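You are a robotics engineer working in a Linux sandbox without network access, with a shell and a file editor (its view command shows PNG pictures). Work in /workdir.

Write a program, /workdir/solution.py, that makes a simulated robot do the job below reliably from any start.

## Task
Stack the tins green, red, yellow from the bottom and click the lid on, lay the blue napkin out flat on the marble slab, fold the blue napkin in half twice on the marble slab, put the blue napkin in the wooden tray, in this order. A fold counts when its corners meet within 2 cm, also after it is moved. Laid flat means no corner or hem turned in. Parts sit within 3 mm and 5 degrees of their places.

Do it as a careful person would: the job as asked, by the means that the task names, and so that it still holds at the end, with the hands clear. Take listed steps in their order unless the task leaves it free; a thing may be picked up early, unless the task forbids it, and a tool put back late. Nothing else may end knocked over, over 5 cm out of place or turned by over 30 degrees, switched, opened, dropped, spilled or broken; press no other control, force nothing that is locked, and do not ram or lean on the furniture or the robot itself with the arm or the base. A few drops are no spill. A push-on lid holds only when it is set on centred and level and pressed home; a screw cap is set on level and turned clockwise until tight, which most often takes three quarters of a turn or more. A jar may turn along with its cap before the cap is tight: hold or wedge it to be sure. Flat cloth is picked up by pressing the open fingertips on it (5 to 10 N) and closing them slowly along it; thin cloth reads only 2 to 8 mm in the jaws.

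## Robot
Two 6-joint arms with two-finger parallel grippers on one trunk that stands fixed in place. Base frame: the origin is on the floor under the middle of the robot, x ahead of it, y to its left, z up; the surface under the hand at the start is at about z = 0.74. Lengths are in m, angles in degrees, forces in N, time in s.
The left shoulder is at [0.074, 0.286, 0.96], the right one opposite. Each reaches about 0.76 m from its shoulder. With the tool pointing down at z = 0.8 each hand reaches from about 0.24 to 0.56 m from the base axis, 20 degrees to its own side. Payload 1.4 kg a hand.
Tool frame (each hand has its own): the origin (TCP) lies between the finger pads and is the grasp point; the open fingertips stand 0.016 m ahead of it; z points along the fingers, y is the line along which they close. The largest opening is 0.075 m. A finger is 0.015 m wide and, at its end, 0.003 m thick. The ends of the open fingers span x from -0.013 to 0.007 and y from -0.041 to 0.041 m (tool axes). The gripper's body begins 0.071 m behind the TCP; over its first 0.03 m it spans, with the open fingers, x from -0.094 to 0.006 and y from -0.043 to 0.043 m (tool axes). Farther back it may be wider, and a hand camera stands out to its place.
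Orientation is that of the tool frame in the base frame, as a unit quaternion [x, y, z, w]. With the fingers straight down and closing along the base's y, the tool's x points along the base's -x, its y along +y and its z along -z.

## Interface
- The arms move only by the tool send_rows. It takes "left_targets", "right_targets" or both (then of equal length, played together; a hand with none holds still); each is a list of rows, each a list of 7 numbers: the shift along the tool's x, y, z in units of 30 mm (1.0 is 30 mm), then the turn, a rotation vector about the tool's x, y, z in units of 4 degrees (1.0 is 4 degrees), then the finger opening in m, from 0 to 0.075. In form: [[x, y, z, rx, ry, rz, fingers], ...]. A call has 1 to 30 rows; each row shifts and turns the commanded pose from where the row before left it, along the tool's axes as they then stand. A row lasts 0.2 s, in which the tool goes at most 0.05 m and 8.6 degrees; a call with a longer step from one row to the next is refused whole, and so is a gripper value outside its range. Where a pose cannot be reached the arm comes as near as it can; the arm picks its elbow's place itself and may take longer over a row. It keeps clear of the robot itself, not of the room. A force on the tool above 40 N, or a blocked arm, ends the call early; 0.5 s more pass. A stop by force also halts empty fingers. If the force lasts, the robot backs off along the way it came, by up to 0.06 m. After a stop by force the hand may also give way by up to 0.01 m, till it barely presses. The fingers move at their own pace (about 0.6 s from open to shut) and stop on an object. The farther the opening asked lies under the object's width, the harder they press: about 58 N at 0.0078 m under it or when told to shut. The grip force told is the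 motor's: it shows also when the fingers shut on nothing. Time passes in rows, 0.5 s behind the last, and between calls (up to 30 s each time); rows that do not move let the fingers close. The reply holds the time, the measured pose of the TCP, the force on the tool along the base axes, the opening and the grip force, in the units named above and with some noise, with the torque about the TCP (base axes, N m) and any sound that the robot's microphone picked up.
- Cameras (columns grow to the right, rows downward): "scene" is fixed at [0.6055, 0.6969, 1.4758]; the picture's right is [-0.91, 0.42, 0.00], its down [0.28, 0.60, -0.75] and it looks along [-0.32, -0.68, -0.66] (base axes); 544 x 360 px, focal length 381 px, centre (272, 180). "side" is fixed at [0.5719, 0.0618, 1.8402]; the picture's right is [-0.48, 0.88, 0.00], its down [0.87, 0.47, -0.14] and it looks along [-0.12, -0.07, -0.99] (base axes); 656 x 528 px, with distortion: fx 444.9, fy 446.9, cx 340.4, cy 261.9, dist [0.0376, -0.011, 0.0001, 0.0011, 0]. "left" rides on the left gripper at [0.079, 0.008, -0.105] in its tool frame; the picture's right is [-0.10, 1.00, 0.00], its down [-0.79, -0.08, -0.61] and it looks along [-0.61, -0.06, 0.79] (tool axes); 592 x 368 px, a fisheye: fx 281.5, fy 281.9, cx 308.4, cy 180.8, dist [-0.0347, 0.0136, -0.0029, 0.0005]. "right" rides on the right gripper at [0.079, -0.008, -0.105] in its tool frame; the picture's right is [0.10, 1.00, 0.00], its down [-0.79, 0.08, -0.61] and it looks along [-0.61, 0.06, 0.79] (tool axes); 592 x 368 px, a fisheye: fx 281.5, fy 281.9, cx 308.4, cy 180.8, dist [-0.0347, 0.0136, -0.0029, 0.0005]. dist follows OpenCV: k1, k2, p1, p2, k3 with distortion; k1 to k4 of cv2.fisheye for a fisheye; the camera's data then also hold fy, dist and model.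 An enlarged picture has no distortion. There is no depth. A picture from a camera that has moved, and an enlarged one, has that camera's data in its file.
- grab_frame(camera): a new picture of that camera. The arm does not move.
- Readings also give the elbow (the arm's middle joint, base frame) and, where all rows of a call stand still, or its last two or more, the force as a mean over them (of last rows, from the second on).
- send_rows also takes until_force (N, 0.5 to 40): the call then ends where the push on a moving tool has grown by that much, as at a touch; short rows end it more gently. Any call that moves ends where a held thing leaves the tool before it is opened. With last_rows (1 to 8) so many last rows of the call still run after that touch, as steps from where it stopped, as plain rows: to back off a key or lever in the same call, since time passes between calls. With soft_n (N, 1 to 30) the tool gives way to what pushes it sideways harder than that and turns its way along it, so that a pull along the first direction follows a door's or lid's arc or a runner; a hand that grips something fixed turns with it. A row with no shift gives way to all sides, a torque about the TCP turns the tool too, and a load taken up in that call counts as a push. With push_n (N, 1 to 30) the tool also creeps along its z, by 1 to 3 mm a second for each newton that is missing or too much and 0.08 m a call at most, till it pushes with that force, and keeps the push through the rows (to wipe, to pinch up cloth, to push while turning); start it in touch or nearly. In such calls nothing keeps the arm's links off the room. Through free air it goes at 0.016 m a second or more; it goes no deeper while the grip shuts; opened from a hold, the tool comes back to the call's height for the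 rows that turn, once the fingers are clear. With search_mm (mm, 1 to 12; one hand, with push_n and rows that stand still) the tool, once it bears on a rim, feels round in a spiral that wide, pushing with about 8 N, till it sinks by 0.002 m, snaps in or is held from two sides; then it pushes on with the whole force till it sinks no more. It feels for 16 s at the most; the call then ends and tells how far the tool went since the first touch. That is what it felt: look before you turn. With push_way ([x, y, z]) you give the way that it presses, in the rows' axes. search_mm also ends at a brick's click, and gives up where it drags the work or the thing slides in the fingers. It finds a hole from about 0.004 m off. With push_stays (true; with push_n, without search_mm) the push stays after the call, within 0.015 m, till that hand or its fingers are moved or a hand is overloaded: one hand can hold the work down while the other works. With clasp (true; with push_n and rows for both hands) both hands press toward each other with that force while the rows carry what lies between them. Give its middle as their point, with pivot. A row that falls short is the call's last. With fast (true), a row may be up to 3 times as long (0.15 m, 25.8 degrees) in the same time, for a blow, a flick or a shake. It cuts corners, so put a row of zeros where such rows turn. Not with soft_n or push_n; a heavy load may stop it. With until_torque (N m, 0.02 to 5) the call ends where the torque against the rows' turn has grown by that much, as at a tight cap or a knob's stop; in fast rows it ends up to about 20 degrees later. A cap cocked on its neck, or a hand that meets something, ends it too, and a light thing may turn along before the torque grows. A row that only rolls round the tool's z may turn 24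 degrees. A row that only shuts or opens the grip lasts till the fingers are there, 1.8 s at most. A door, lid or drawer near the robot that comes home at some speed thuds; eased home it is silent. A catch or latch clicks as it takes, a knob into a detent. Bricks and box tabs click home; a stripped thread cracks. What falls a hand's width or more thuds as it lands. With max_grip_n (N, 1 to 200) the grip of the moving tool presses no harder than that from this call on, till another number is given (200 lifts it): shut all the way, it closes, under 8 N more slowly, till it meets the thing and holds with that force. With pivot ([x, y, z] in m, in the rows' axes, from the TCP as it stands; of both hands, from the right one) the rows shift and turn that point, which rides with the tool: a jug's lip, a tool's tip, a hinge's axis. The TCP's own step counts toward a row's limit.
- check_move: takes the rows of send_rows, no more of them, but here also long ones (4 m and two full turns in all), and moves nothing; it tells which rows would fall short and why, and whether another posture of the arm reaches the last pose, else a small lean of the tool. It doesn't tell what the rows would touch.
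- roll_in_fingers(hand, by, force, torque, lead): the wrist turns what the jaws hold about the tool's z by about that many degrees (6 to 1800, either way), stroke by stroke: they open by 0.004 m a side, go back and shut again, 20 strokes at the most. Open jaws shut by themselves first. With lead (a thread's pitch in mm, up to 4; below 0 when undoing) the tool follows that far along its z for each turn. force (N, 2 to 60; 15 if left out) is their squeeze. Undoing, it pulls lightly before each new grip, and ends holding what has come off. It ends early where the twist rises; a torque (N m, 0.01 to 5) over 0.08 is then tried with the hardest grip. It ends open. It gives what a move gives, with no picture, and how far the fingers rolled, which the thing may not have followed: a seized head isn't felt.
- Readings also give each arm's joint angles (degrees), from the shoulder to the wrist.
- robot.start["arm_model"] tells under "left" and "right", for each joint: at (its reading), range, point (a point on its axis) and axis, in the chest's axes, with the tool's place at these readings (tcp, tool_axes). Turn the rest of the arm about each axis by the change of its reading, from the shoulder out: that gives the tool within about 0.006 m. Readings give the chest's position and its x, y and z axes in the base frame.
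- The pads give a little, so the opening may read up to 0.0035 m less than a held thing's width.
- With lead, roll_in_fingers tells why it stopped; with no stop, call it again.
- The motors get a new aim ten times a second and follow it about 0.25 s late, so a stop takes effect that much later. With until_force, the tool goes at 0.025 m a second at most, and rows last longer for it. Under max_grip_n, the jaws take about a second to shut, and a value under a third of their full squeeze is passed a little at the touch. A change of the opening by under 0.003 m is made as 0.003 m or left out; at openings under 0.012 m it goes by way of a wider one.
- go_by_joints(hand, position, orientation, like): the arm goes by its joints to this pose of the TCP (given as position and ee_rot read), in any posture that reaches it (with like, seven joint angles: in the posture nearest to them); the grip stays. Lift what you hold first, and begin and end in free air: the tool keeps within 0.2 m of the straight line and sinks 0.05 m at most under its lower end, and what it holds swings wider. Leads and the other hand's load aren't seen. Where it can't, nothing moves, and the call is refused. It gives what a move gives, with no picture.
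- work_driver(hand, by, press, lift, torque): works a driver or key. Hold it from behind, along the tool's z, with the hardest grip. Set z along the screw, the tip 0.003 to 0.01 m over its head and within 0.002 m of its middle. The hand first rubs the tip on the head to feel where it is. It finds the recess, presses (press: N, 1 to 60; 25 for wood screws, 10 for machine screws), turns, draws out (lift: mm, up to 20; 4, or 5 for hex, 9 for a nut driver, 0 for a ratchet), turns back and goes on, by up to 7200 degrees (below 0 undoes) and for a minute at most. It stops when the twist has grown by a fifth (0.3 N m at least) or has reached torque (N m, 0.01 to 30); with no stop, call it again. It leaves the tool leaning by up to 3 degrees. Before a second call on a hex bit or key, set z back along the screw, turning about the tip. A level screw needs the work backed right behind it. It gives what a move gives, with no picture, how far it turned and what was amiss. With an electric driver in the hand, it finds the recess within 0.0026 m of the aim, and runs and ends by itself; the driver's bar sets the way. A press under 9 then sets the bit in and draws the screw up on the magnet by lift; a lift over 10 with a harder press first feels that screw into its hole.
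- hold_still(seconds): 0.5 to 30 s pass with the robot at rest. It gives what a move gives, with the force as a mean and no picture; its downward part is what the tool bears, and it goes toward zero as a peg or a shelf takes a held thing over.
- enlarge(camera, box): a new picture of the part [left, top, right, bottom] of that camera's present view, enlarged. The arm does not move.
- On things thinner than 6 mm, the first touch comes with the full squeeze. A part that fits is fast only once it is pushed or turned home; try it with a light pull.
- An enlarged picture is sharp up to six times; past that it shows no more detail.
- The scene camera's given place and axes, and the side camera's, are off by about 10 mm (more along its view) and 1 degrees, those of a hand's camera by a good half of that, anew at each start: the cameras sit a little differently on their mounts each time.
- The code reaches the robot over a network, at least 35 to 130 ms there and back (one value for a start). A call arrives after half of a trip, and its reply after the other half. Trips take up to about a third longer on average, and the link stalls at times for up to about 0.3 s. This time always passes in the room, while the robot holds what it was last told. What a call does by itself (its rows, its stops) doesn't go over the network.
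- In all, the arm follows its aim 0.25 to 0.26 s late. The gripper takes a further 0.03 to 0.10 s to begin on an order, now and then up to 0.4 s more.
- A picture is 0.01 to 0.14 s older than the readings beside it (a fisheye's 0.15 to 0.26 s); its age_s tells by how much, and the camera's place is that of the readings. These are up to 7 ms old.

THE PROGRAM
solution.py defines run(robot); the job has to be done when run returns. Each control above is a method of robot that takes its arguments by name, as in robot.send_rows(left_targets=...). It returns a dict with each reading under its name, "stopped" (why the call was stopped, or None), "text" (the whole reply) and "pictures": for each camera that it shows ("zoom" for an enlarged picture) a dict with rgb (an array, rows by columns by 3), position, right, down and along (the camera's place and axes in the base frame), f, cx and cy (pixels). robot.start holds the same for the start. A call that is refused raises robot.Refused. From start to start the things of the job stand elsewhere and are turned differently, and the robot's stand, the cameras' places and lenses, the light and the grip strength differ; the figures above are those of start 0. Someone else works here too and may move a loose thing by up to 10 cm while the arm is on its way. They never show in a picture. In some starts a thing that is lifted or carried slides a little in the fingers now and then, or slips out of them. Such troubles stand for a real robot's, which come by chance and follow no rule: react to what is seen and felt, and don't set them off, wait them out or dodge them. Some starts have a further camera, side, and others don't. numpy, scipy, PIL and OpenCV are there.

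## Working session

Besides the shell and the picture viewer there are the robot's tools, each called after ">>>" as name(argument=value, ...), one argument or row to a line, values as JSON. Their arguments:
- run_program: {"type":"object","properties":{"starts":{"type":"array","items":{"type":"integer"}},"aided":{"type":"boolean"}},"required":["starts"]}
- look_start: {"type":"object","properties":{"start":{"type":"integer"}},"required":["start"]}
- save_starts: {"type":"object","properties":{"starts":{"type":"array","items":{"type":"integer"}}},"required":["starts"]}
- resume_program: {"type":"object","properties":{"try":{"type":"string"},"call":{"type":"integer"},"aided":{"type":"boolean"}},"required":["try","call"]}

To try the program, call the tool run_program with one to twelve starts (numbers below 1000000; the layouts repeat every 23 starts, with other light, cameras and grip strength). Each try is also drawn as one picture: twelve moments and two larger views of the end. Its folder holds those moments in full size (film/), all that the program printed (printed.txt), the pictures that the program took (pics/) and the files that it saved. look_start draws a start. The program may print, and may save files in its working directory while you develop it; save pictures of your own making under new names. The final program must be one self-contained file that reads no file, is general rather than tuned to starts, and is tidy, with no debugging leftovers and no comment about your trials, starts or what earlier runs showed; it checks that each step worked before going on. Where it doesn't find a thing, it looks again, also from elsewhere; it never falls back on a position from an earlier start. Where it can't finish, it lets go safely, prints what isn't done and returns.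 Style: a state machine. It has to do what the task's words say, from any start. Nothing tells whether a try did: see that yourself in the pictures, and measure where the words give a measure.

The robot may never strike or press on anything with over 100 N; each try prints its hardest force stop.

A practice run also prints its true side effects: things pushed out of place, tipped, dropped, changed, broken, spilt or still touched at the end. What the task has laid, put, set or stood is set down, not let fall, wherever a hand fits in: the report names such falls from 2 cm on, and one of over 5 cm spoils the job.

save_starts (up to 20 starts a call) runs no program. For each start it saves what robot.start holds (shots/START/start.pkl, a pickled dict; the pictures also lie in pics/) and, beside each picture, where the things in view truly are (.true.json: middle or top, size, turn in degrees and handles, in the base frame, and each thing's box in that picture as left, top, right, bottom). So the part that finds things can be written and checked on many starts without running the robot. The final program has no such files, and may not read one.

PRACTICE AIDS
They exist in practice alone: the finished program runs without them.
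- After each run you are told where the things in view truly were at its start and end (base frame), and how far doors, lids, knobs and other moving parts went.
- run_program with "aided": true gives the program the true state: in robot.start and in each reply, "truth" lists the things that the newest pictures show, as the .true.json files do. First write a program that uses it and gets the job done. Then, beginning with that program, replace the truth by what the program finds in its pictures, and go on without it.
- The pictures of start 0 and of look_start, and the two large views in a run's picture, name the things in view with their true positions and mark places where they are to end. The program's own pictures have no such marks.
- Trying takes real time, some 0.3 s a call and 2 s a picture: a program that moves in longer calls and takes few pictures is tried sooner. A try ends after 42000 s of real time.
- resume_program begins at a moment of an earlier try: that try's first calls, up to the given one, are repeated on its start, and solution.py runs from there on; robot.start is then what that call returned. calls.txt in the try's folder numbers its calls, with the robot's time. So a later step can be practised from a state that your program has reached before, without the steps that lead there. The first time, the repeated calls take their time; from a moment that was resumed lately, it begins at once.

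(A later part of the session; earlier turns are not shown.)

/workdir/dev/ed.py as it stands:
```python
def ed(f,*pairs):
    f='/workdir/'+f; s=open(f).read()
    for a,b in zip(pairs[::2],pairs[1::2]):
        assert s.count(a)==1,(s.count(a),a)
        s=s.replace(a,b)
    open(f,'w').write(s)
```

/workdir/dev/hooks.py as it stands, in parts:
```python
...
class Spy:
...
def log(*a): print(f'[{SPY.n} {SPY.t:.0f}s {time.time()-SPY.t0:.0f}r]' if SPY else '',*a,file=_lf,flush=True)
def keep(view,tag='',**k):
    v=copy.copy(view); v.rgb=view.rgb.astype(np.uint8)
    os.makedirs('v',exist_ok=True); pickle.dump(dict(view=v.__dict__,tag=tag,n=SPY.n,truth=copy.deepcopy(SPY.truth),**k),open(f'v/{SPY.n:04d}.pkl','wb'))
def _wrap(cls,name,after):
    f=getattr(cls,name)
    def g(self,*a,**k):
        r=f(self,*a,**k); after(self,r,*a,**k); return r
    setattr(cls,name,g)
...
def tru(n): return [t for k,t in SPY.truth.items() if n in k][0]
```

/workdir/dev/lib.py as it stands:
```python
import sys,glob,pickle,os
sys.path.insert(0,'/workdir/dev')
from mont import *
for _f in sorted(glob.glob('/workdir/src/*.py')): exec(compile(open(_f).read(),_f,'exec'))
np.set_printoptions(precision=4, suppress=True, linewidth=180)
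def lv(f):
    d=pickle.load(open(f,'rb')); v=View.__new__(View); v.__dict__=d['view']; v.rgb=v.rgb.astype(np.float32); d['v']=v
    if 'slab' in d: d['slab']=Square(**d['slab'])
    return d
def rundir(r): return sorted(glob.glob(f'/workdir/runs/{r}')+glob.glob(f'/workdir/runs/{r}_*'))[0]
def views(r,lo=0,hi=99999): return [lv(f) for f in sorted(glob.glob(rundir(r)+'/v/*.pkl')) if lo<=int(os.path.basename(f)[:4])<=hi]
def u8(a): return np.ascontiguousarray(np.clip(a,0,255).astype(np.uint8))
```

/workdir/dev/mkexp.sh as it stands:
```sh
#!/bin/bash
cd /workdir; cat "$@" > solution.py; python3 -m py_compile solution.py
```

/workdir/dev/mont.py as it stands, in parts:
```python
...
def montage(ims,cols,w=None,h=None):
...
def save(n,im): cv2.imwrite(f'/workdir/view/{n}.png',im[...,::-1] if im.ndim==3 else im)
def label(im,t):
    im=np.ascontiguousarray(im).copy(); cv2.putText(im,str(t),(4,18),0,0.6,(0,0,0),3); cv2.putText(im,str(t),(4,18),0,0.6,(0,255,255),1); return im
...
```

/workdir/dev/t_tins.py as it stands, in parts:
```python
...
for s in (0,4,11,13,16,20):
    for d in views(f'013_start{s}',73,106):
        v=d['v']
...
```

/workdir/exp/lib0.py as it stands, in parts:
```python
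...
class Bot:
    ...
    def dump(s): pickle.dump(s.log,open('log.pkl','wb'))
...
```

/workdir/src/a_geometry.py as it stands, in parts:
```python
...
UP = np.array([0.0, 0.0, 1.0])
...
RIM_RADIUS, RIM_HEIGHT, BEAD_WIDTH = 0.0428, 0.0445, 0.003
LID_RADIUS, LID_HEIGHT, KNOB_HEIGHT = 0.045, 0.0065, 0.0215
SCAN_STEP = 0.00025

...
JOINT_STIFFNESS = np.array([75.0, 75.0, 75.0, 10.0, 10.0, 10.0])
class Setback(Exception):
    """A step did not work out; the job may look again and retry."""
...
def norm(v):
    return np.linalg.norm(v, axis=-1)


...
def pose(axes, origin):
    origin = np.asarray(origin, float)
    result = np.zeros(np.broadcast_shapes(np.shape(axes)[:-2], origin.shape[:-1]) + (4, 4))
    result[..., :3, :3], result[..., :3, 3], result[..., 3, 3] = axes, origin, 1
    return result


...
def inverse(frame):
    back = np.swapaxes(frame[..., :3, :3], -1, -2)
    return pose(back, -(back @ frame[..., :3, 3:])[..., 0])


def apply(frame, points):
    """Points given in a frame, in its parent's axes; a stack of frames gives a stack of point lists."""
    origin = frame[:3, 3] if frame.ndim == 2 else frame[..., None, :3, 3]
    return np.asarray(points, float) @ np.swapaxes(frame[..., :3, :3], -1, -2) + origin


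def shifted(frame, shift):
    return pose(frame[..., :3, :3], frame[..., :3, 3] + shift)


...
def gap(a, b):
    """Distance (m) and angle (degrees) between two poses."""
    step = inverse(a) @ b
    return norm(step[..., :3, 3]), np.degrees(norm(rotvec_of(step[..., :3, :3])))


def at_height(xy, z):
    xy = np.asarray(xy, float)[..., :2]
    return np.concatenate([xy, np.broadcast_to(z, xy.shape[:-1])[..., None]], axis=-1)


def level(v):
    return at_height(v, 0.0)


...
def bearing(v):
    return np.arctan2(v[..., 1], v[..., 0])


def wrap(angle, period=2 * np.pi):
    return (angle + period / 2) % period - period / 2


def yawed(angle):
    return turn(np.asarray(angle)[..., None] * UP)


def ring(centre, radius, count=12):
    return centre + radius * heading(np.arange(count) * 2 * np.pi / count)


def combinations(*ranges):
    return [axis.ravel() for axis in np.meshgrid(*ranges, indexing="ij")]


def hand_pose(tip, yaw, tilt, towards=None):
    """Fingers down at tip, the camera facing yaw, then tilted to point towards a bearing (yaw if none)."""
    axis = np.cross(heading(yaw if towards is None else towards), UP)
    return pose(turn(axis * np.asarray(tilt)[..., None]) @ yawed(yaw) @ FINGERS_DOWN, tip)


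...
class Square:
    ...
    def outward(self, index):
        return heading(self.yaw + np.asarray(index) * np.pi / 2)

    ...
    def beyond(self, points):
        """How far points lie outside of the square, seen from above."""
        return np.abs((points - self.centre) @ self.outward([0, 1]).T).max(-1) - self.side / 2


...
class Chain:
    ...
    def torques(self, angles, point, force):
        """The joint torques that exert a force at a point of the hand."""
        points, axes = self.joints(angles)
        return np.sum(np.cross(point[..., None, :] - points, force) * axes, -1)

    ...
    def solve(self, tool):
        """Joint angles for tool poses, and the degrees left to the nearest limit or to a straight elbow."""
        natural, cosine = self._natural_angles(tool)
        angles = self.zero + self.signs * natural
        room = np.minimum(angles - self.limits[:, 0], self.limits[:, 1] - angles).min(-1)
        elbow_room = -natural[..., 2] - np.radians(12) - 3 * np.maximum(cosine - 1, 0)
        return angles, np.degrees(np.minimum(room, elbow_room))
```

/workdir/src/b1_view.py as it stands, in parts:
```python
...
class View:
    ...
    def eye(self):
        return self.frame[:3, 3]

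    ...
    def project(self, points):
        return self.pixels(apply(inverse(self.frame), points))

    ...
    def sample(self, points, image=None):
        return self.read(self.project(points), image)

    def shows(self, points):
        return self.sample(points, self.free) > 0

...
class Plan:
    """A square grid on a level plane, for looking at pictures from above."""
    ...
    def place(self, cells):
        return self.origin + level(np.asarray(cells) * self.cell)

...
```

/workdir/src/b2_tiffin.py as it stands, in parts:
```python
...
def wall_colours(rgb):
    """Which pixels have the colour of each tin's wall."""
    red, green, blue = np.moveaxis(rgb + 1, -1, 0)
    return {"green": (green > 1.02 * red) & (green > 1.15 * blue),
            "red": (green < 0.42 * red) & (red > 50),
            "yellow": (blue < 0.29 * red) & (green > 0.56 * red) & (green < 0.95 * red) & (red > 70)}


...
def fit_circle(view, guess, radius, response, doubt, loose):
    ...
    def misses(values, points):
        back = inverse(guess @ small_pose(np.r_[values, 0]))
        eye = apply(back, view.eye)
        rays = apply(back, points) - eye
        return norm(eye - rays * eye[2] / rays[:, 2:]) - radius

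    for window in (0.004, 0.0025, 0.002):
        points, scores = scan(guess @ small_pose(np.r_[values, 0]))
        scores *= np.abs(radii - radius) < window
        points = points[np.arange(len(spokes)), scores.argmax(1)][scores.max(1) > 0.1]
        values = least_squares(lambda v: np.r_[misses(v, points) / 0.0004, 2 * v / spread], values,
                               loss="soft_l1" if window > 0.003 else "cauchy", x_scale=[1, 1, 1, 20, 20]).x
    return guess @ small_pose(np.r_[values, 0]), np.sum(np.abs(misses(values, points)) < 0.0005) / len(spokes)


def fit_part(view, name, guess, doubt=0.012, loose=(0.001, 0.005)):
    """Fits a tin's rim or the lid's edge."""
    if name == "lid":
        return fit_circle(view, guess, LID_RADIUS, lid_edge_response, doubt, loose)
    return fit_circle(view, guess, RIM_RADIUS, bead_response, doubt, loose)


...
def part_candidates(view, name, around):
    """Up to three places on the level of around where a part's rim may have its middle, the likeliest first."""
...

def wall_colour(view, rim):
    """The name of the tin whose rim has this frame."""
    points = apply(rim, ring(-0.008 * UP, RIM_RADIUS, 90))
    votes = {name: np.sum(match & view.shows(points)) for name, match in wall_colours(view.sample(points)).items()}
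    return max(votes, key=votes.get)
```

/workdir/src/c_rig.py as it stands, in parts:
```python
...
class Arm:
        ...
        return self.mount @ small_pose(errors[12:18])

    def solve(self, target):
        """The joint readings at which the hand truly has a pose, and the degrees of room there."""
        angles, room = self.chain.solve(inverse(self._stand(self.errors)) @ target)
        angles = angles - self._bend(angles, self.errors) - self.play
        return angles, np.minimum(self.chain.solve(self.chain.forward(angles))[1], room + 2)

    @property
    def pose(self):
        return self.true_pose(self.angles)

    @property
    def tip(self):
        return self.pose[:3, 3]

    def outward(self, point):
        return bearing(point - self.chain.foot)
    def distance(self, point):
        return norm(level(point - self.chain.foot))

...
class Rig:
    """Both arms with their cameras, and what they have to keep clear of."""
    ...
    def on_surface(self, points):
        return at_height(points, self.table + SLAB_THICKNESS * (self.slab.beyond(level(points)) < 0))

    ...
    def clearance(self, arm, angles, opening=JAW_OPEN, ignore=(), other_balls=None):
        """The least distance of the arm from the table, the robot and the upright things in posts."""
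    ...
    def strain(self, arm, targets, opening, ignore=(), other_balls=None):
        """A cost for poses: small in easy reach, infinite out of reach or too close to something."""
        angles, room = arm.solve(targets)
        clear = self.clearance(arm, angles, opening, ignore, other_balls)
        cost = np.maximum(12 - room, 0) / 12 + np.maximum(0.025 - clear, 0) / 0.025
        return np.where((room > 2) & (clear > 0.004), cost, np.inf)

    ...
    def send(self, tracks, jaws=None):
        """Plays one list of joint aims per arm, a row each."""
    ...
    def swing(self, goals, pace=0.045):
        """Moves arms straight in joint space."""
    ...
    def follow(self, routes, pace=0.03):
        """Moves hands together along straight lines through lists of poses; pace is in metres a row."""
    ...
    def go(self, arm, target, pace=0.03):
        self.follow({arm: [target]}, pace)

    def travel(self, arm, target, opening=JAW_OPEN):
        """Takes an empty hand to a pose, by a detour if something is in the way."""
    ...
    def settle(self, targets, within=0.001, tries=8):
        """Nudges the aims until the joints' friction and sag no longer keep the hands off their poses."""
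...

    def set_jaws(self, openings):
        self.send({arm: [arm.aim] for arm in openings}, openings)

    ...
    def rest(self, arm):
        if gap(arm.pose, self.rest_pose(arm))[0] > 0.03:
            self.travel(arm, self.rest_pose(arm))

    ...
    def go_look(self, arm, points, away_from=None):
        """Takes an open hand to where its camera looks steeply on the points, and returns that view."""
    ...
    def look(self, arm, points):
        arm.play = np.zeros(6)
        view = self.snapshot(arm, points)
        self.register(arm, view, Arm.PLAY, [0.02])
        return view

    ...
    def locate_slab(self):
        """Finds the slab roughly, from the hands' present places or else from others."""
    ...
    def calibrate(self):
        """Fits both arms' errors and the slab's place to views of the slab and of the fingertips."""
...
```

```bash
cd /workdir && cat > /tmp/t.py <<'EOF'
import sys,time; sys.path.insert(0,'/workdir/dev')
from lib import *
ims=[]
for s,n in ((20,75),(13,75),(0,99),(13,99),(20,99),(16,95),(11,95),(13,104)):
    d=views(f'013_start{s}',n,n)[0]; v=d['v']; im=u8(v.rgb)
    for p in part_candidates(v,'lid',at_height(v.eye,.746)+[.1,0,0]):
        F,q=fit_part(v,'lid',pose(np.eye(3),p)); px=v.project(apply(F,ring(0,.045,40))).round().astype(np.int32)
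        cv2.polylines(im,[px],True,(0,255,0),1); cv2.putText(im,'%.2f'%q,tuple(px.mean(0).astype(int)),0,.7,(0,0,255),2)
    ims.append(label(im,f'{s} {n}'))
save('v',montage(ims,4,450,450))
EOF
python3 /tmp/t.py
```

```text
(no output)
```

View /workdir/view/v.png

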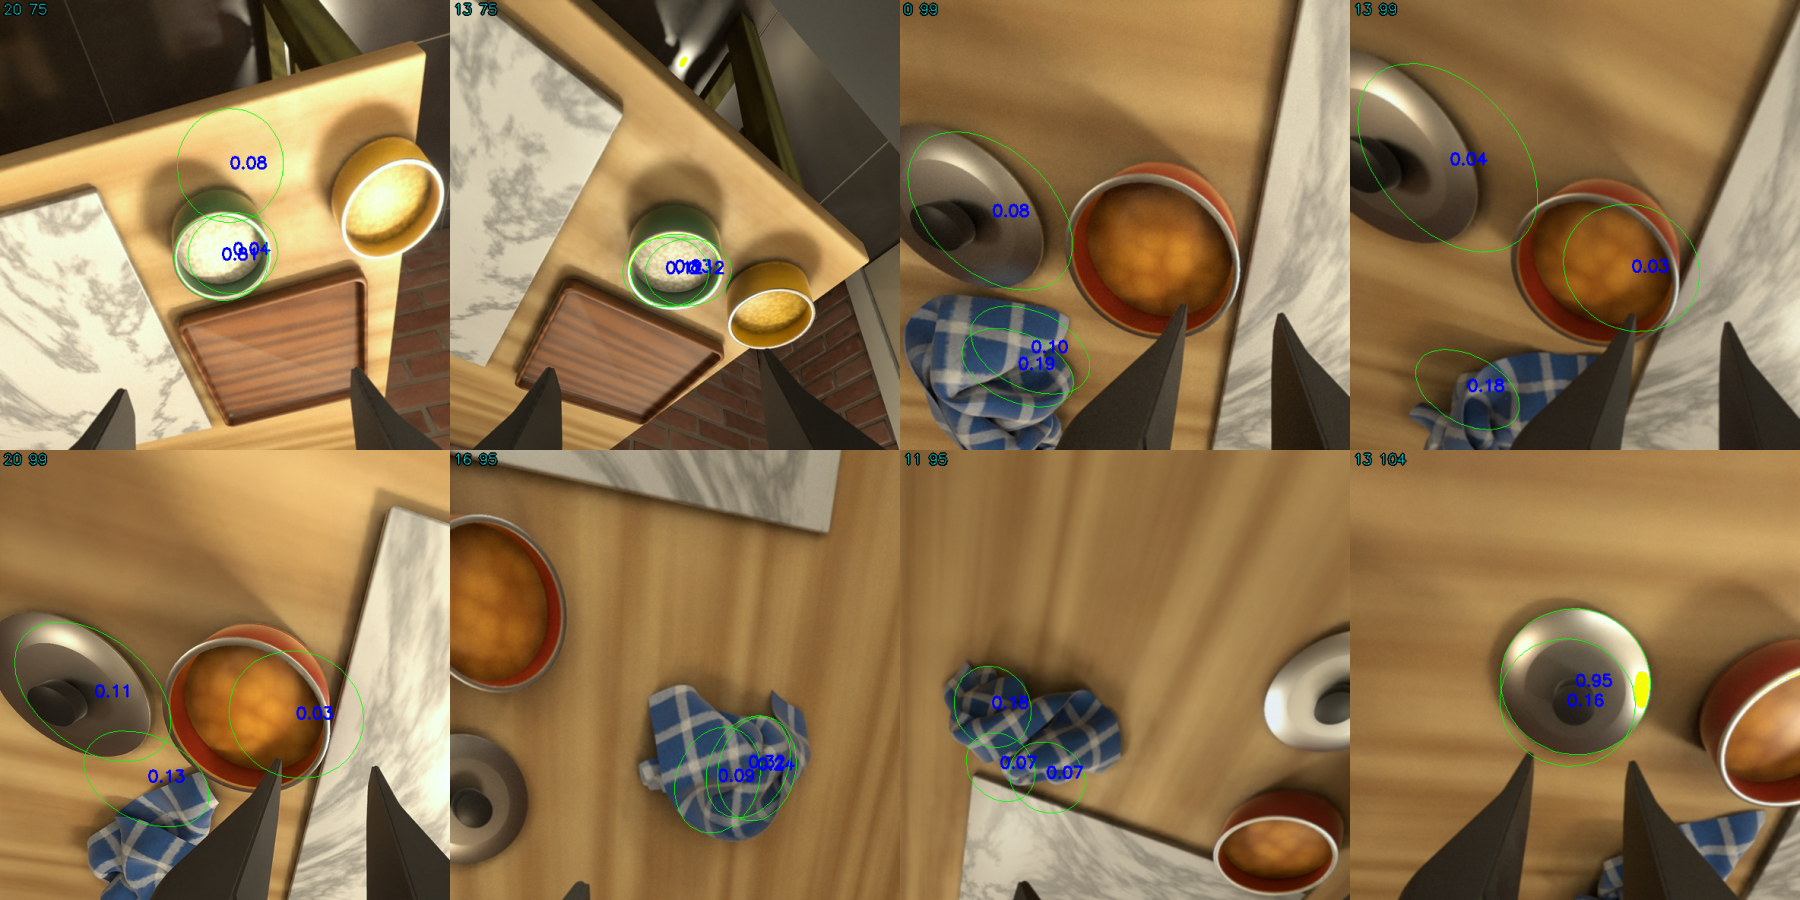

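```bash
cd /workdir && python3 - <<'EOF'
import sys,re; sys.path.insert(0,'/workdir/dev')
from ed import ed
ed('dev/hooks.py','v.rgb=view.rgb.astype(np.uint8)','v.rgb=view.rgb.clip(0,255).astype(np.uint8)')
ed('src/b2_tiffin.py',
'''        values = least_squares(lambda v: np.r_[misses(v, points) / 0.0004, 2 * v / spread], values,
                               loss="soft_l1" if window > 0.003 else "cauchy", x_scale=[1, 1, 1, 20, 20]).x
''','''        values = least_squares(lambda v: np.r_[tamed(misses(v, points), window / 5) / 0.0004, 2 * v / spread], values).x
''',
'''def wall_colour(view, rim):
    """The name of the tin whose rim has this frame."""
    points = apply(rim, ring(-0.008 * UP, RIM_RADIUS, 90))
    votes = {name: np.sum(match & view.shows(points)) for name, match in wall_colours(view.sample(points)).items()}
    return max(votes, key=votes.get)
''','''def is_part(view, name, rim):
    """Whether a circle with this frame has the part's dark knob or coloured wall."""
    if name == "lid":
        knob, dome = (view.sample(apply(rim, ring(z * UP, radius, 30))) for z, radius in ((KNOB_HEIGHT, 0.007), (0, 0.036)))
        return np.median(knob) < 0.75 * np.median(dome) and np.median(dome[:, 2] - dome[:, 0]) < 12
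    points = apply(rim, ring(-0.008 * UP, RIM_RADIUS, 90))
    votes = {colour: np.mean(match & view.shows(points)) for colour, match in wall_colours(view.sample(points)).items()}
    return votes[name] == max(votes.values()) > 0.1
''')
ed('src/a_geometry.py','''def combinations(''','''def tamed(misses, scale):
    """Misses for a least-squares fit in which those far beyond scale count little."""
    return scale * np.sign(misses) * np.sqrt(np.log1p((misses / scale) ** 2))


def combinations(''',
'SCAN_STEP = ','TIN_PITCH, LID_PITCH = 0.042, 0.002\nSCAN_STEP = ')
ed('src/c_rig.py','''    def set_jaws(''','''    def press(self, forces, rows=2):
        """Shifts the aims so that the soft joints add these forces at the fingertips."""
        self.send({arm: np.linspace(arm.aim, arm.aim + arm.chain.torques(arm.angles, arm.tip, force) / JOINT_STIFFNESS, rows + 1)[1:]
                   for arm, force in forces.items()})

    def set_jaws(''',
'''    @property
    def table(''','''    def nearer(self, point):
        return min(self.arms, key=lambda arm: arm.distance(point))

    @property
    def table(''')
EOF
cat > src/d_tiffin.py <<'EOF'


# ---------------------------------------------------------------- handling the tiffin

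PARTS = ("green", "red", "yellow", "lid")


class Tiffin:
    """The tins and the lid: where they are, how far the stack has got, and how they are moved."""

    def __init__(self, rig):
        self.rig = rig
        self.places = {}
        self.stack = [PARTS[0]]
        self.carrier, self.load, self.grip = None, None, None

    @staticmethod
    def own_height(name):
        return LID_HEIGHT if name == "lid" else RIM_HEIGHT

    def resting(self, name, spot):
        """Where a part's rim is if the part, or the stack that it tops, stands at a spot."""
        tiers = self.stack.index(name) if name in self.stack else 0
        return self.rig.on_surface(spot) + (self.own_height(name) + tiers * TIN_PITCH) * UP

    def seat(self, name):
        """Where the rim of the next part belongs."""
        return self.places[self.stack[-1]] + (LID_PITCH if name == "lid" else TIN_PITCH) * UP

    def record(self, name, place):
        self.places[name] = place
        self.rig.posts[name] = (place + 0.004 * UP, LID_RADIUS)
        if name == "lid":
            self.rig.posts["knob"] = (place + KNOB_HEIGHT * UP, 0.013)

    def forget(self, name):
        self.places.pop(name, None)
        for post in (name, "knob") if name == "lid" else (name,):
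            self.rig.posts.pop(post, None)

    # ------------------------------------------------------------ finding

    def spot(self, view, name, around):
        for candidate in part_candidates(view, name, self.resting(name, around)):
            rim, found = fit_part(view, name, pose(np.eye(3), self.resting(name, candidate)), 0.016)
            if found > 0.35 and is_part(view, name, rim):
                return self.record(name, rim[:3, 3])

    def survey(self):
        """Finds the top of the stack and the loose parts: where they were last seen, then all round the slab."""
        rig, wanted = self.rig, PARTS[len(self.stack) - 1:]
        zones = [self.places.pop(name) for name in wanted if name in self.places]
        zones += [rig.slab.centre + [x, y, 0] for x, far in ((-0.1, 0.3), (-0.1, 0.1), (-0.08, 0.45), (0.08, 0.3)) for y in (far, -far)]
        for zone in zones:
            arm = rig.nearer(zone)
            rig.rest(rig.other(arm))
            view = rig.go_look(arm, ring(zone, 0.19))
            for name in set(wanted) - set(self.places):
                self.spot(view, name, zone)
            if set(wanted) <= set(self.places):
                return
        raise Setback("not in sight: " + ", ".join(sorted(set(wanted) - set(self.places))))

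    def refind(self, arm, name):
        """Measures a part from close by, where it is expected; returns the frame of its rim."""
        view = self.rig.look(arm, ring(self.places[name], 0.075))
        rim, found = fit_part(view, name, pose(np.eye(3), self.places[name]), 0.02, (0.003, 0.03))
        if found < 0.35 or not is_part(view, name, rim):
            raise Setback(f"the {name} part is not where it was")
        self.record(name, rim[:3, 3])
        return rim

    # ------------------------------------------------------------ planning

    def holds(self, arm, name, grip, place, opening=0.04):
        """Hand poses all round a part's axis that hold it at a place, and their costs."""
        yaws = np.radians(np.arange(-100, 101, 10))
        poses = pose(yawed(arm.outward(place) + yaws), place) @ inverse(grip)
        own = (name, "knob") if name == "lid" else (name,)
        costs = sum(self.rig.strain(arm, shifted(poses, lift * UP), opening, own) for lift in (0, 0.045))
        return poses, costs + 0.3 * yaws ** 2

    def best_hold(self, arm, name, grip, place):
        poses, costs = self.holds(arm, name, grip, place)
        return poses[costs.argmin()], costs.min()

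    def best_grip(self, arm, name, start, goal):
        """The part's pose in the hand that suits both ends of a way best, and its cost."""
        bites = [[0, 0, KNOB_HEIGHT - 0.012]] if name == "lid" else [[0, side * RIM_RADIUS, -0.014] for side in (-1, 1)]
        options = []
        for bite, tilt in itertools.product(bites, np.radians([0, 10, 20, 30])):
            grip = shifted(inverse(hand_pose(bite, 0.0, tilt)), [-0.003, 0, 0])
            cost = sum(self.best_hold(arm, name, grip, place)[1] for place in (start, goal))
            options.append((grip, cost + 2 * (tilt - 0.17) ** 2))
        return min(options, key=lambda option: option[1])

    def plan(self, name):
        """The arm, grip and goal for a part's next trip: onto the stack, or to where the other arm can take over."""
        rig, start, seat = self.rig, self.places[name], self.seat(name)
        builder = rig.nearer(seat)
        for arm in rig.arms:
            rig.rest(arm)
        grip, cost = self.best_grip(builder, name, start, seat)
        trips = [(cost - 1.5, builder, grip, seat)]
        if cost > 1.5:
            helper = rig.other(builder)
            spots = [self.resting(name, spot) for spot in Plan([0.35, 0, 0], 0.12, 0.02).points.reshape(-1, 3)]
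            spots += list(Plan(self.resting(name, rig.slab.centre), 0.12, 0.04).points.reshape(-1, 3))
            spots = [spot for spot in spots if rig.slab.beyond(spot) < -0.06 and self.is_free(name, spot, 0.12)]
            for spot in sorted(spots, key=lambda spot: max(arm.distance(spot) for arm in rig.arms))[:12:4]:
                grip, cost = self.best_grip(helper, name, start, spot)
                trips.append((cost + self.best_grip(builder, name, spot, seat)[1], helper, grip, spot))
        cost, *trip = min(trips, key=lambda trip: trip[0])
        if np.isinf(cost):
            raise Setback(f"the {name} part is out of reach")
        return trip

    def is_free(self, name, spot, room):
        return all(norm(level(spot - place)) > room for other, place in self.places.items() if other != name)

    # ------------------------------------------------------------ moving a part

    def pick_up(self, arm, name, grip):
        rig = self.rig
        hold = self.best_hold(arm, name, grip, self.places[name])[0]
        rig.travel(arm, shifted(hold, 0.06 * UP), 0.046 if name == "lid" else 0.03)
        for lift in (0.04, 0.025):
            rig.go(arm, shifted(hold, lift * UP))
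            hold = shifted(hold, self.refind(arm, name)[:3, 3] - (hold @ grip)[:3, 3])
        rig.go(arm, hold, 0.012)
        rig.settle({arm: hold}, 0.0012)
        rig.set_jaws({arm: 0.0})
        self.carrier, self.load, self.grip = arm, name, grip
        self.forget(name)
        rig.go(arm, shifted(hold, 0.018 * UP), 0.008)
        self.check_grip()

    def check_grip(self):
        """Measures how the carried part sits in the hand; returns the view."""
        arm, name = self.carrier, self.load
        view = self.rig.look(arm, ring(self.held[:3, 3], 0.07))
        rim, found = fit_part(view, name, self.held, 0.012, (0.004, 0.12))
        if found < 0.35:
            rim, found = fit_part(view, name, rim, 0.012, (0.004, 0.12))
        if found < 0.35 or gap(rim, self.held)[0] > 0.012:
            raise Setback(f"the {name} part does not sit in the hand")
        self.grip = inverse(arm.pose) @ rim
        return view

    @property
    def held(self):
        return self.carrier.pose @ self.grip

    def hand_for(self, place, yaw=None):
        """The hand pose that holds the carried part level at a place."""
        return pose(yawed(bearing(self.held[:3, 0]) if yaw is None else yaw), place) @ inverse(self.grip)

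    def carry(self, goal):
        """Takes the part to just over a goal, low above whatever it passes."""
        rig, arm, name = self.rig, self.carrier, self.load
        start = self.held[:3, 3]
        end_yaw = bearing((self.best_hold(arm, name, self.grip, goal)[0] @ self.grip)[:3, 0])
        rolls = wrap(np.array([bearing(self.held[:3, 0]), end_yaw]) - arm.outward(np.array([start, goal])))
        way = np.linspace(start, goal, 25)
        floor = np.where(rig.slab.beyond(way) < 0.06, rig.slab.centre[2], rig.table)
        for top, radius in (post for other, post in rig.posts.items() if other != "mast"):
            floor = np.where(norm(level(way - top)) < radius + 0.06, np.maximum(floor, top[2]), floor)
        way[:, 2] = (floor - 2 * norm(level(way[:, None] - way))).max(1) + self.own_height(name) + 0.012
        route = self.hand_for(way, arm.outward(way) + np.linspace(*rolls, len(way)))
        for _ in range(12):
            tight = rig.clearance(arm, arm.solve(route)[0], arm.opening) < 0.008
            route[1:-1, 2, 3] += 0.01 * ndimage.maximum_filter1d(tight[1:-1], 3)
        rig.follow({arm: route}, 0.025)

    def lower(self, goal):
        """Lowers the carried part, level and in small checked steps, till it rests at the goal."""
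        rig, arm = self.rig, self.carrier
        target = self.hand_for(goal)
        for lift in (0.008, 0.005, 0.002):
            rig.settle({arm: shifted(target, lift * UP)}, 0.0008, 6 if lift > 0.004 else 3)
        rig.settle({arm: shifted(target, -0.001 * UP)}, 0, 1)
        rig.press({arm: -3 * UP})

    def let_go(self):
        rig, arm, name = self.rig, self.carrier, self.load
        self.record(name, self.held[:3, 3])
        rig.swing({arm: arm.angles})
        rig.set_jaws({arm: arm.opening + 0.024})
        self.carrier, self.load, self.grip = None, None, None
        rig.go(arm, shifted(arm.pose, 0.04 * UP), 0.012)
        return self.refind(arm, name)

    def aim_at_stack(self):
        """Brings the carried part over the stack's top, both seen in the same pictures."""
        rig, arm, base = self.rig, self.carrier, self.stack[-1]
        for doubt in (0.012, 0.004):
            rig.settle({arm: self.hand_for(self.seat(self.load) + 0.022 * UP)}, 0.0015)
            rim, found = fit_part(self.check_grip(), base, pose(np.eye(3), self.places[base]), doubt, (0.0005, 0.003))
            if found < 0.12:
                raise Setback("the stack is not where it was")
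            self.record(base, rim[:3, 3])
EOF
cat > exp/t1.py <<'EOF'
def rel(a,b): return ((np.array(tru(a)['centre'])-tru(b)['centre'])*1e3).round(1),tru(a)['tilt']
SENDS=[]
_wrap(Rig,'send',lambda rig,r,tracks,*a,**k:[SENDS.append((arm.name,np.array(t),arm.angles,arm.force)) for arm,t in tracks.items()])
def _cg(t,v): h=t.held; log('  grip',t.load,(t.grip[:3,3]*1e3).round(1),'tilt',np.degrees(h[:2,2]).round(1),tru(t.load)['tilt'],'open',t.carrier.opening,t.carrier.squeeze)
_wrap(Tiffin,'check_grip',_cg)
def run(robot):
    global SPY
    SPY=robot=Spy(robot); rig=Rig(robot); t=Tiffin(rig)
    try:
        rig.locate_slab(); rig.calibrate(); t.survey()
        for name in PARTS[1:]:
            while True:
                arm,grip,goal=t.plan(name); final=norm(goal-t.seat(name))<1e-6; base=t.stack[-1]
                log('PLAN',name,arm.name,goal,final)
                t.pick_up(arm,name,grip); t.carry(goal)
                if final: break
                t.lower(goal); t.let_go()
            t.aim_at_stack(); log('  aimed',rel(name,base),((t.held[:3,3]-t.places[base])*1e3).round(1))
            t.lower(t.seat(name)); t.check_grip(); log('  lowered',rel(name,base),((t.held[:3,3]-t.places[base])*1e3).round(1),arm.force)
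            if name=='lid':
                for k in range(6):
                    rig.press({arm:-5*UP}); log('  press',arm.force,((t.held[:3,3]-t.places[base])*1e3).round(1),np.degrees(t.held[:2,2]).round(1),rig.sounds)
                    if rig.sounds: break
            rim=t.let_go(); log('  released',rel(name,base),((rim[:3,3]-t.places[base])*1e3).round(1),np.degrees(rim[:2,2]).round(1))
            t.stack.append(name)
    except Exception: log(traceback.format_exc())
    pickle.dump(SENDS,open('sends.pkl','wb'))
EOF
dev/mkexp.sh src/*.py dev/hooks.py exp/t1.py
cat > dev/logs.sh <<'EOF'
#!/bin/bash
# logs.sh RUN [grep pattern] [width]
for d in /workdir/runs/$1*; do echo "== $(basename $d)"; grep -v "^    \|^$\|Traceback" $d/log.txt | grep -E "${2:-.}" | cut -c1-${3:-170}; done
EOF
chmod +x dev/logs.sh
```

```text
(no output)
```

>>> run_program(
  starts=[1,7],
  aided=true,
)

```text
start 1: the program ran to its end; ended at 157 s after 103 calls; force stops 0; side effects: none; picture: runs/014_start1/film.png
truly, at the start (base frame, m): green tiffin tin middle [0.3, 0.24, 0.763], turned -172.0 degrees; red tiffin tin middle [0.258, -0.249, 0.763], turned -91.0 degrees; yellow tiffin tin middle [0.304, 0.374, 0.763], turned -49.0 degrees; tiffin lid middle [0.275, -0.375, 0.754], turned -51.0 degrees; blue napkin middle [0.548, -0.281, 0.763], its own corners [[0.548, -0.266, 0.741], [0.613, -0.341, 0.743], [0.574, -0.261, 0.79], [0.461, -0.209, 0.741]], 17% lying open; marble slab top [0.41, -0.01, 0.75], turned -90.0 degrees; lunch tray top [0.501, 0.319, 0.745], turned -91.0 degrees; wooden tray middle [0.501, 0.319, 0.751], turned -91.0 degrees
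truly, at the end (base frame, m): green tiffin tin middle [0.3, 0.24, 0.763], turned -172.0 degrees; red tiffin tin middle [0.258, -0.249, 0.763], turned -91.0 degrees; yellow tiffin tin middle [0.304, 0.374, 0.763], turned -49.0 degrees; tiffin lid middle [0.275, -0.375, 0.754], turned -51.0 degrees; blue napkin middle [0.548, -0.281, 0.763], its own corners [[0.548, -0.266, 0.741], [0.613, -0.341, 0.743], [0.574, -0.261, 0.79], [0.461, -0.209, 0.741]], 17% lying open; marble slab top [0.41, -0.01, 0.75], turned -90.0 degrees; lunch tray top [0.501, 0.319, 0.745], turned -91.0 degrees; wooden tray middle [0.501, 0.319, 0.751], turned -91.0 degrees

start 7: the program ran to its end; ended at 264 s after 228 calls; force stops 0; side effects: none; picture: runs/014_start7/film.png
truly, at the start (base frame, m): green tiffin tin middle [0.336, 0.523, 0.763], turned 39.0 degrees; red tiffin tin middle [0.386, 0.044, 0.763], turned -122.0 degrees; yellow tiffin tin middle [0.346, 0.654, 0.763], turned -77.0 degrees; tiffin lid middle [0.442, -0.085, 0.754], turned 172.0 degrees; blue napkin middle [0.638, 0.003, 0.763], its own corners [[0.634, 0.024, 0.741], [0.712, -0.054, 0.741], [0.673, 0.046, 0.741], [0.528, 0.056, 0.742]], 17% lying open; marble slab top [0.46, 0.29, 0.75], turned -90.0 degrees; lunch tray top [0.53, 0.602, 0.745], turned -90.0 degrees; wooden tray middle [0.53, 0.602, 0.751], turned -90.0 degrees
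truly, at the end (base frame, m): green tiffin tin middle [0.338, 0.522, 0.763], turned 39.0 degrees; red tiffin tin middle [0.339, 0.522, 0.803], turned -43.0 degrees; yellow tiffin tin middle [0.339, 0.523, 0.843], turned -86.0 degrees; tiffin lid middle [0.339, 0.523, 0.874], turned -105.0 degrees; blue napkin middle [0.638, 0.003, 0.763], its own corners [[0.634, 0.024, 0.741], [0.712, -0.054, 0.741], [0.673, 0.046, 0.741], [0.528, 0.056, 0.742]], 17% lying open; marble slab top [0.46, 0.29, 0.75], turned -90.0 degrees; lunch tray top [0.53, 0.602, 0.745], turned -90.0 degrees; wooden tray middle [0.53, 0.602, 0.751], turned -90.0 degrees
```

```bash
cd /workdir && dev/logs.sh 014
```

```text
== 014_start1
05:43:12
  File "solution.py", line 1188, in run
  File "solution.py", line 999, in survey
<run_path>.Setback: not in sight: red
== 014_start7
05:43:13
[80 112s 93r] PLAN red left [0.3391 0.5223 0.8249] True
[96 128s 107r]   grip red [ -7.9 -44.5 -11.1] tilt [1.1 1.5] 2 open 0.0035 55.1
[100 136s 117r]   grip red [ -5.6 -40.3 -15.1] tilt [1.9 1.1] 2 open 0.0035 55.4
[106 141s 123r]   grip red [ -5.2 -40.  -15.5] tilt [-0.  -0.2] 1 open 0.0035 54.6
[106 141s 123r]   aimed (array([ 2., -1., 60.]), 1) [-0.4 -0.3 64.4]
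[123 154s 141r]   grip red [ -5.7 -40.5 -15.5] tilt [-0.9  0.7] 0 open 0.0035 55.4
[123 154s 141r]   lowered (array([ 0.,  0., 40.]), 0) [ 0.8 -0.2 43.5] [-0.08  0.8   3.88]
[128 159s 145r]   released (array([ 0.,  0., 40.]), 0) [ 2.7 -0.3 41.9] [-0.9 -0.1]
[129 161s 146r] PLAN yellow left [0.3421 0.522  0.8671] True
[142 173s 157r]   grip yellow [ -9.2 -43.  -15. ] tilt [-2.7  1.6] 2 open 0.0038 55.2
[146 181s 165r]   grip yellow [ -7.3 -40.5 -18.3] tilt [2.3 0. ] 3 open 0.0038 54.8
[150 184s 169r]   grip yellow [ -7.3 -40.4 -18.3] tilt [-0.1  0.2] 1 open 0.0038 55.2
[150 184s 169r]   aimed (array([ 2., -2., 64.]), 1) [ 0.8 -0.5 65. ]
[168 198s 184r]   grip yellow [ -7.  -40.1 -19. ] tilt [-0.2  0.4] 0 open 0.0038 55.1
[168 198s 184r]   lowered (array([ 0.,  0., 40.]), 0) [-0.2  0.3 41.8] [-1.33 -1.03  1.18]
[173 203s 189r]   released (array([ 0.,  0., 40.]), 0) [ 2.3  0.4 39.1] [-0.5 -0. ]
[174 204s 190r] PLAN lid left [0.342  0.522  0.8662] True
[192 223s 204r]   grip lid [-0.5 -0.2  7.6] tilt [ 0.9 -0.9] 1 open 0.0226 54.5
[198 237s 218r]   grip lid [-0.5 -0.3  7.4] tilt [-0.4 -0.7] 0 open 0.0226 55.1
[201 240s 221r]   grip lid [-0.3 -0.5  7.5] tilt [-0.8 -1.1] 0 open 0.0226 55.1
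[201 240s 221r]   aimed (array([ 0.,  0., 53.]), 0) [-0.2  0.7 25.1]
[217 252s 244r]   grip lid [-1.2 -0.4  6.8] tilt [-1.3 -2.7] 1 open 0.0226 55.1
[217 252s 244r]   lowered (array([ 0.,  0., 32.]), 1) [0.8 2.  5. ] [-1.43 -1.32  6.24]
[218 254s 247r]   press [0.2 0.3 9.8] [0.9 1.6 4.5] [-1.1 -2.7] 
[219 255s 249r]   REPLY send_rows None ['heard: snap'] [-38.5, 12.6, 0.0, 111.8, 36.4, 91.1, -1.7] [-36.8, -11.3, 0.0, 101.2, 68.8, 90.0, -0.6]
[219 255s 249r]   press [ 2.7 -0.5 17.4] [0.2 1.5 3. ] [-1.  -2.5] 
[220 256s 252r]   press [-3.3 -2.  19.1] [-1.  -0.5  1.6] [-0.7 -2.1] 
[221 257s 253r]   press [ 1.1  0.2 24.6] [-4.1 -0.9 -1.4] [-0.2 -2. ] 
[222 258s 255r]   press [ 2.3  3.5 29.2] [-4.3 -3.2 -4.7] [ 0.2 -1.5] 
[223 259s 257r]   press [ 0.2 -0.6 31.3] [-4.6 -3.1 -5.1] [ 0.3 -1.4] 
  File "solution.py", line 1202, in run
  File "solution.py", line 1128, in let_go
  File "solution.py", line 1006, in refind
<run_path>.Setback: the lid part is not where it was
```

```bash
cd /workdir && cat > /tmp/t.py <<'EOF'
import sys,time; sys.path.insert(0,'/workdir/dev')
from lib import *
ims=[]
for d in views('014_start1',76,83)[:1]:
    v=d['v']; im=u8(v.rgb)
    for p in part_candidates(v,'red',np.array([.3,-.3,.7845])):
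        F,q=fit_part(v,'red',pose(np.eye(3),p),.016); print(p,q,is_part(v,'red',F)); px=v.project(apply(F,ring(0,.0428,40))).round().astype(np.int32)
        cv2.polylines(im,[px],True,(0,255,0),1)
    ims.append(label(im,d['n']))
for n,g in ((96,[-7.9,-44.5,-11.1]),(100,[-5.6,-40.3,-15.1]),(150,[-7.3,-40.4,-18.3]),(201,[-.3,-.5,7.5]),(228,[0,0,45])):
    d=views('014_start7',n,n)[0]; v=d['v']; im=u8(v.rgb); c=apply(d['hand'],np.array(g)/1e3)
    for p in v.project(ring(c,.0428 if n<200 else .045,40)): cv2.circle(im,tuple(p.round().astype(int)),1,(0,0,255),-1)
    ims.append(label(im,n))
save('v',montage(ims,3))
EOF
python3 /tmp/t.py
```

```text
(no output)
```

View /workdir/view/v.png

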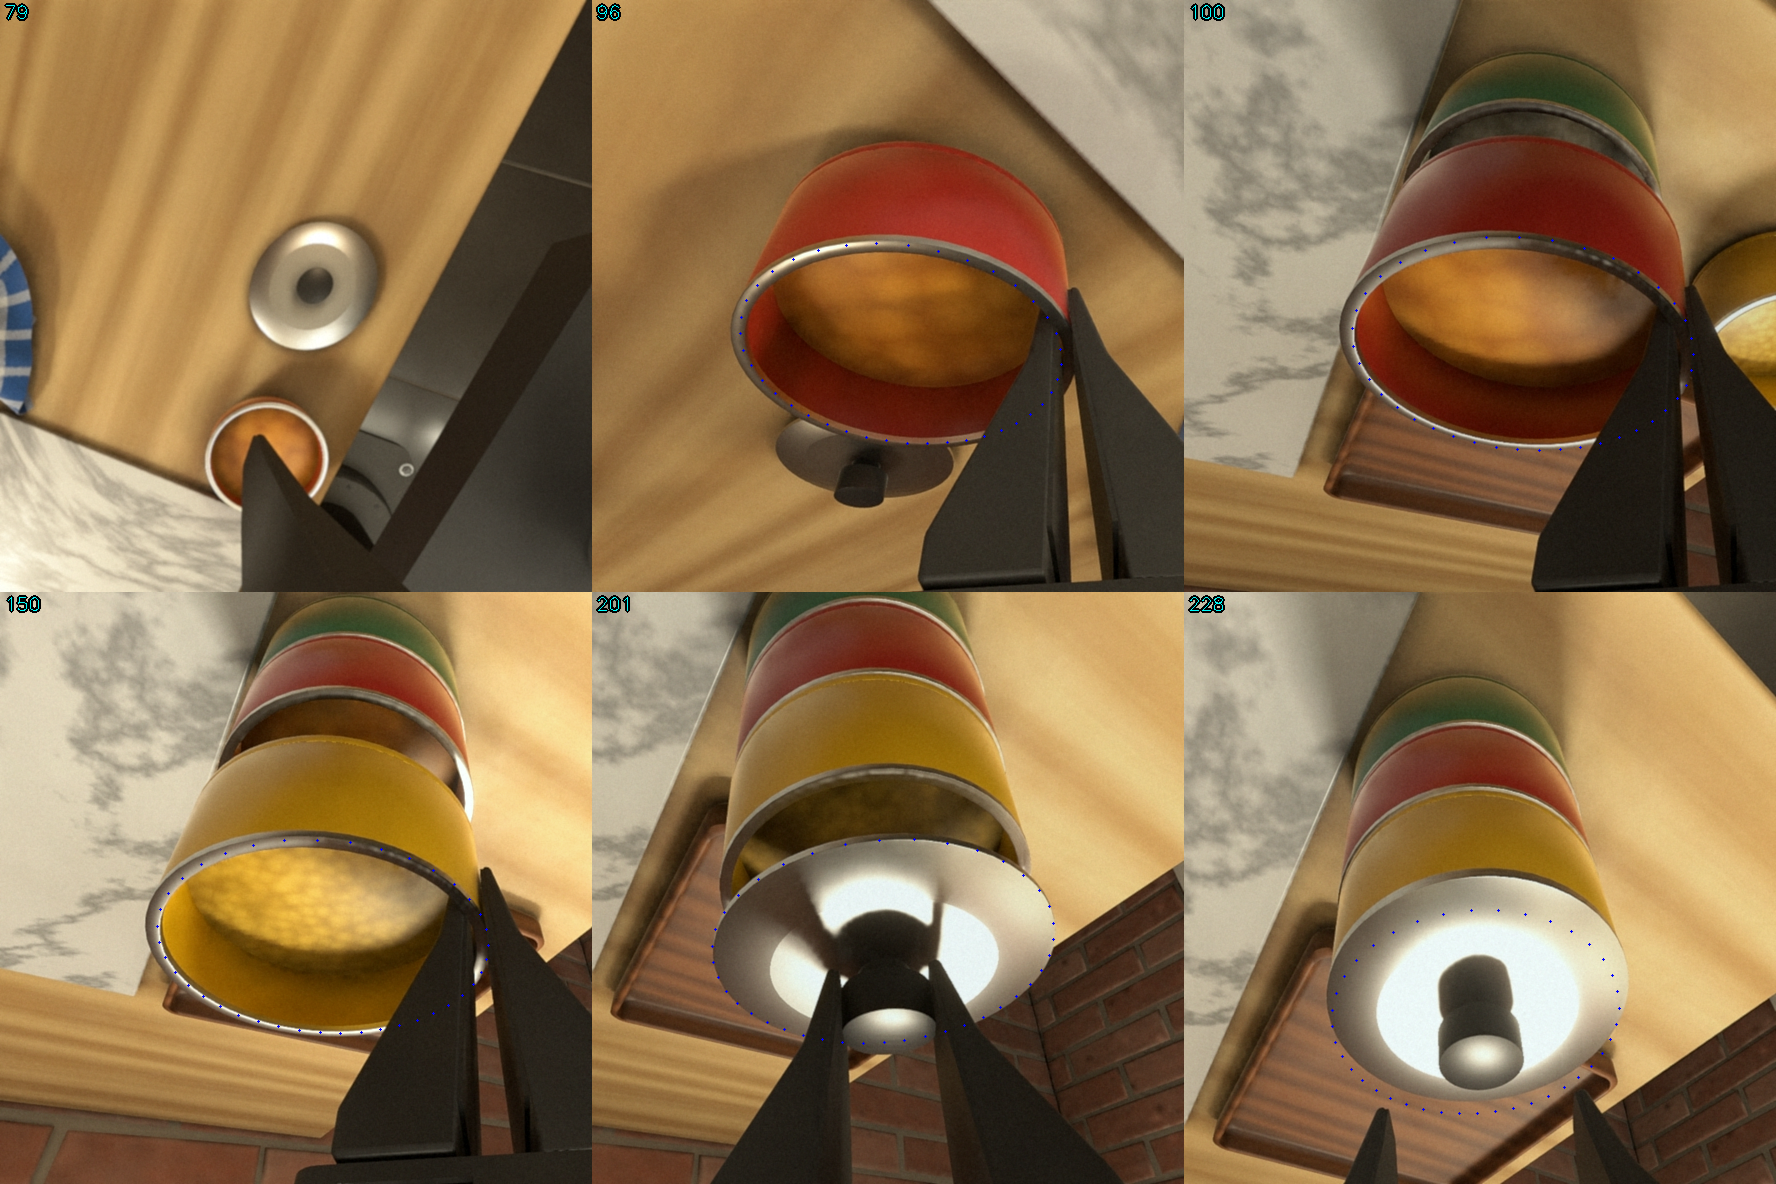

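```bash
cd /workdir && cat > /tmp/t.py <<'EOF'
import sys,time; sys.path.insert(0,'/workdir/dev')
from lib import *
ims=[]
c=np.array([.258,-.249,.7845])
for d in views('014_start1',72,110):
    v=d['v']
    if v.shows(ring(c,.04)).mean()>.3:
        rgb=v.sample(Plan(c,.07,.0004).points); im=u8(rgb); ims.append(label(im,d['n'])); im=im.copy(); im[wall_colours(rgb)['red']]=(255,0,255); ims.append(im)
for n,g in ((96,[-3,-42.8,-14]),(100,[-3,-42.8,-14])):
    d=views('014_start7',n,n)[0]; v=d['v']; c=apply(d['hand'],np.array(g)/1e3); F=pose(np.eye(3),c)
    for k in range(2):
        F,q=fit_part(v,'red',F,.012,(.004,.12)); print(apply(inverse(d['hand']),F[:3,3])*1e3,q,np.degrees(F[:2,2]))
        im=u8(v.sample(apply(F,Plan(np.zeros(3),.056,.00032).points))); cv2.circle(im,(175,175),int(RIM_RADIUS/.00032),(0,0,255),1); ims.append(im)
save('v',montage(ims,5,351,351))
EOF
python3 /tmp/t.py
```

```text
[ -8.0492 -44.606  -11.0023] 0.5333333333333333 [1.1443 1.4832]
[ -8.2454 -44.8108 -10.6635] 0.525 [1.1796 1.6578]
[ -5.5006 -40.2954 -15.1478] 0.525 [1.8664 1.1514]
[ -5.3229 -40.0053 -15.5218] 0.5166666666666667 [2.0447 1.2412]
```

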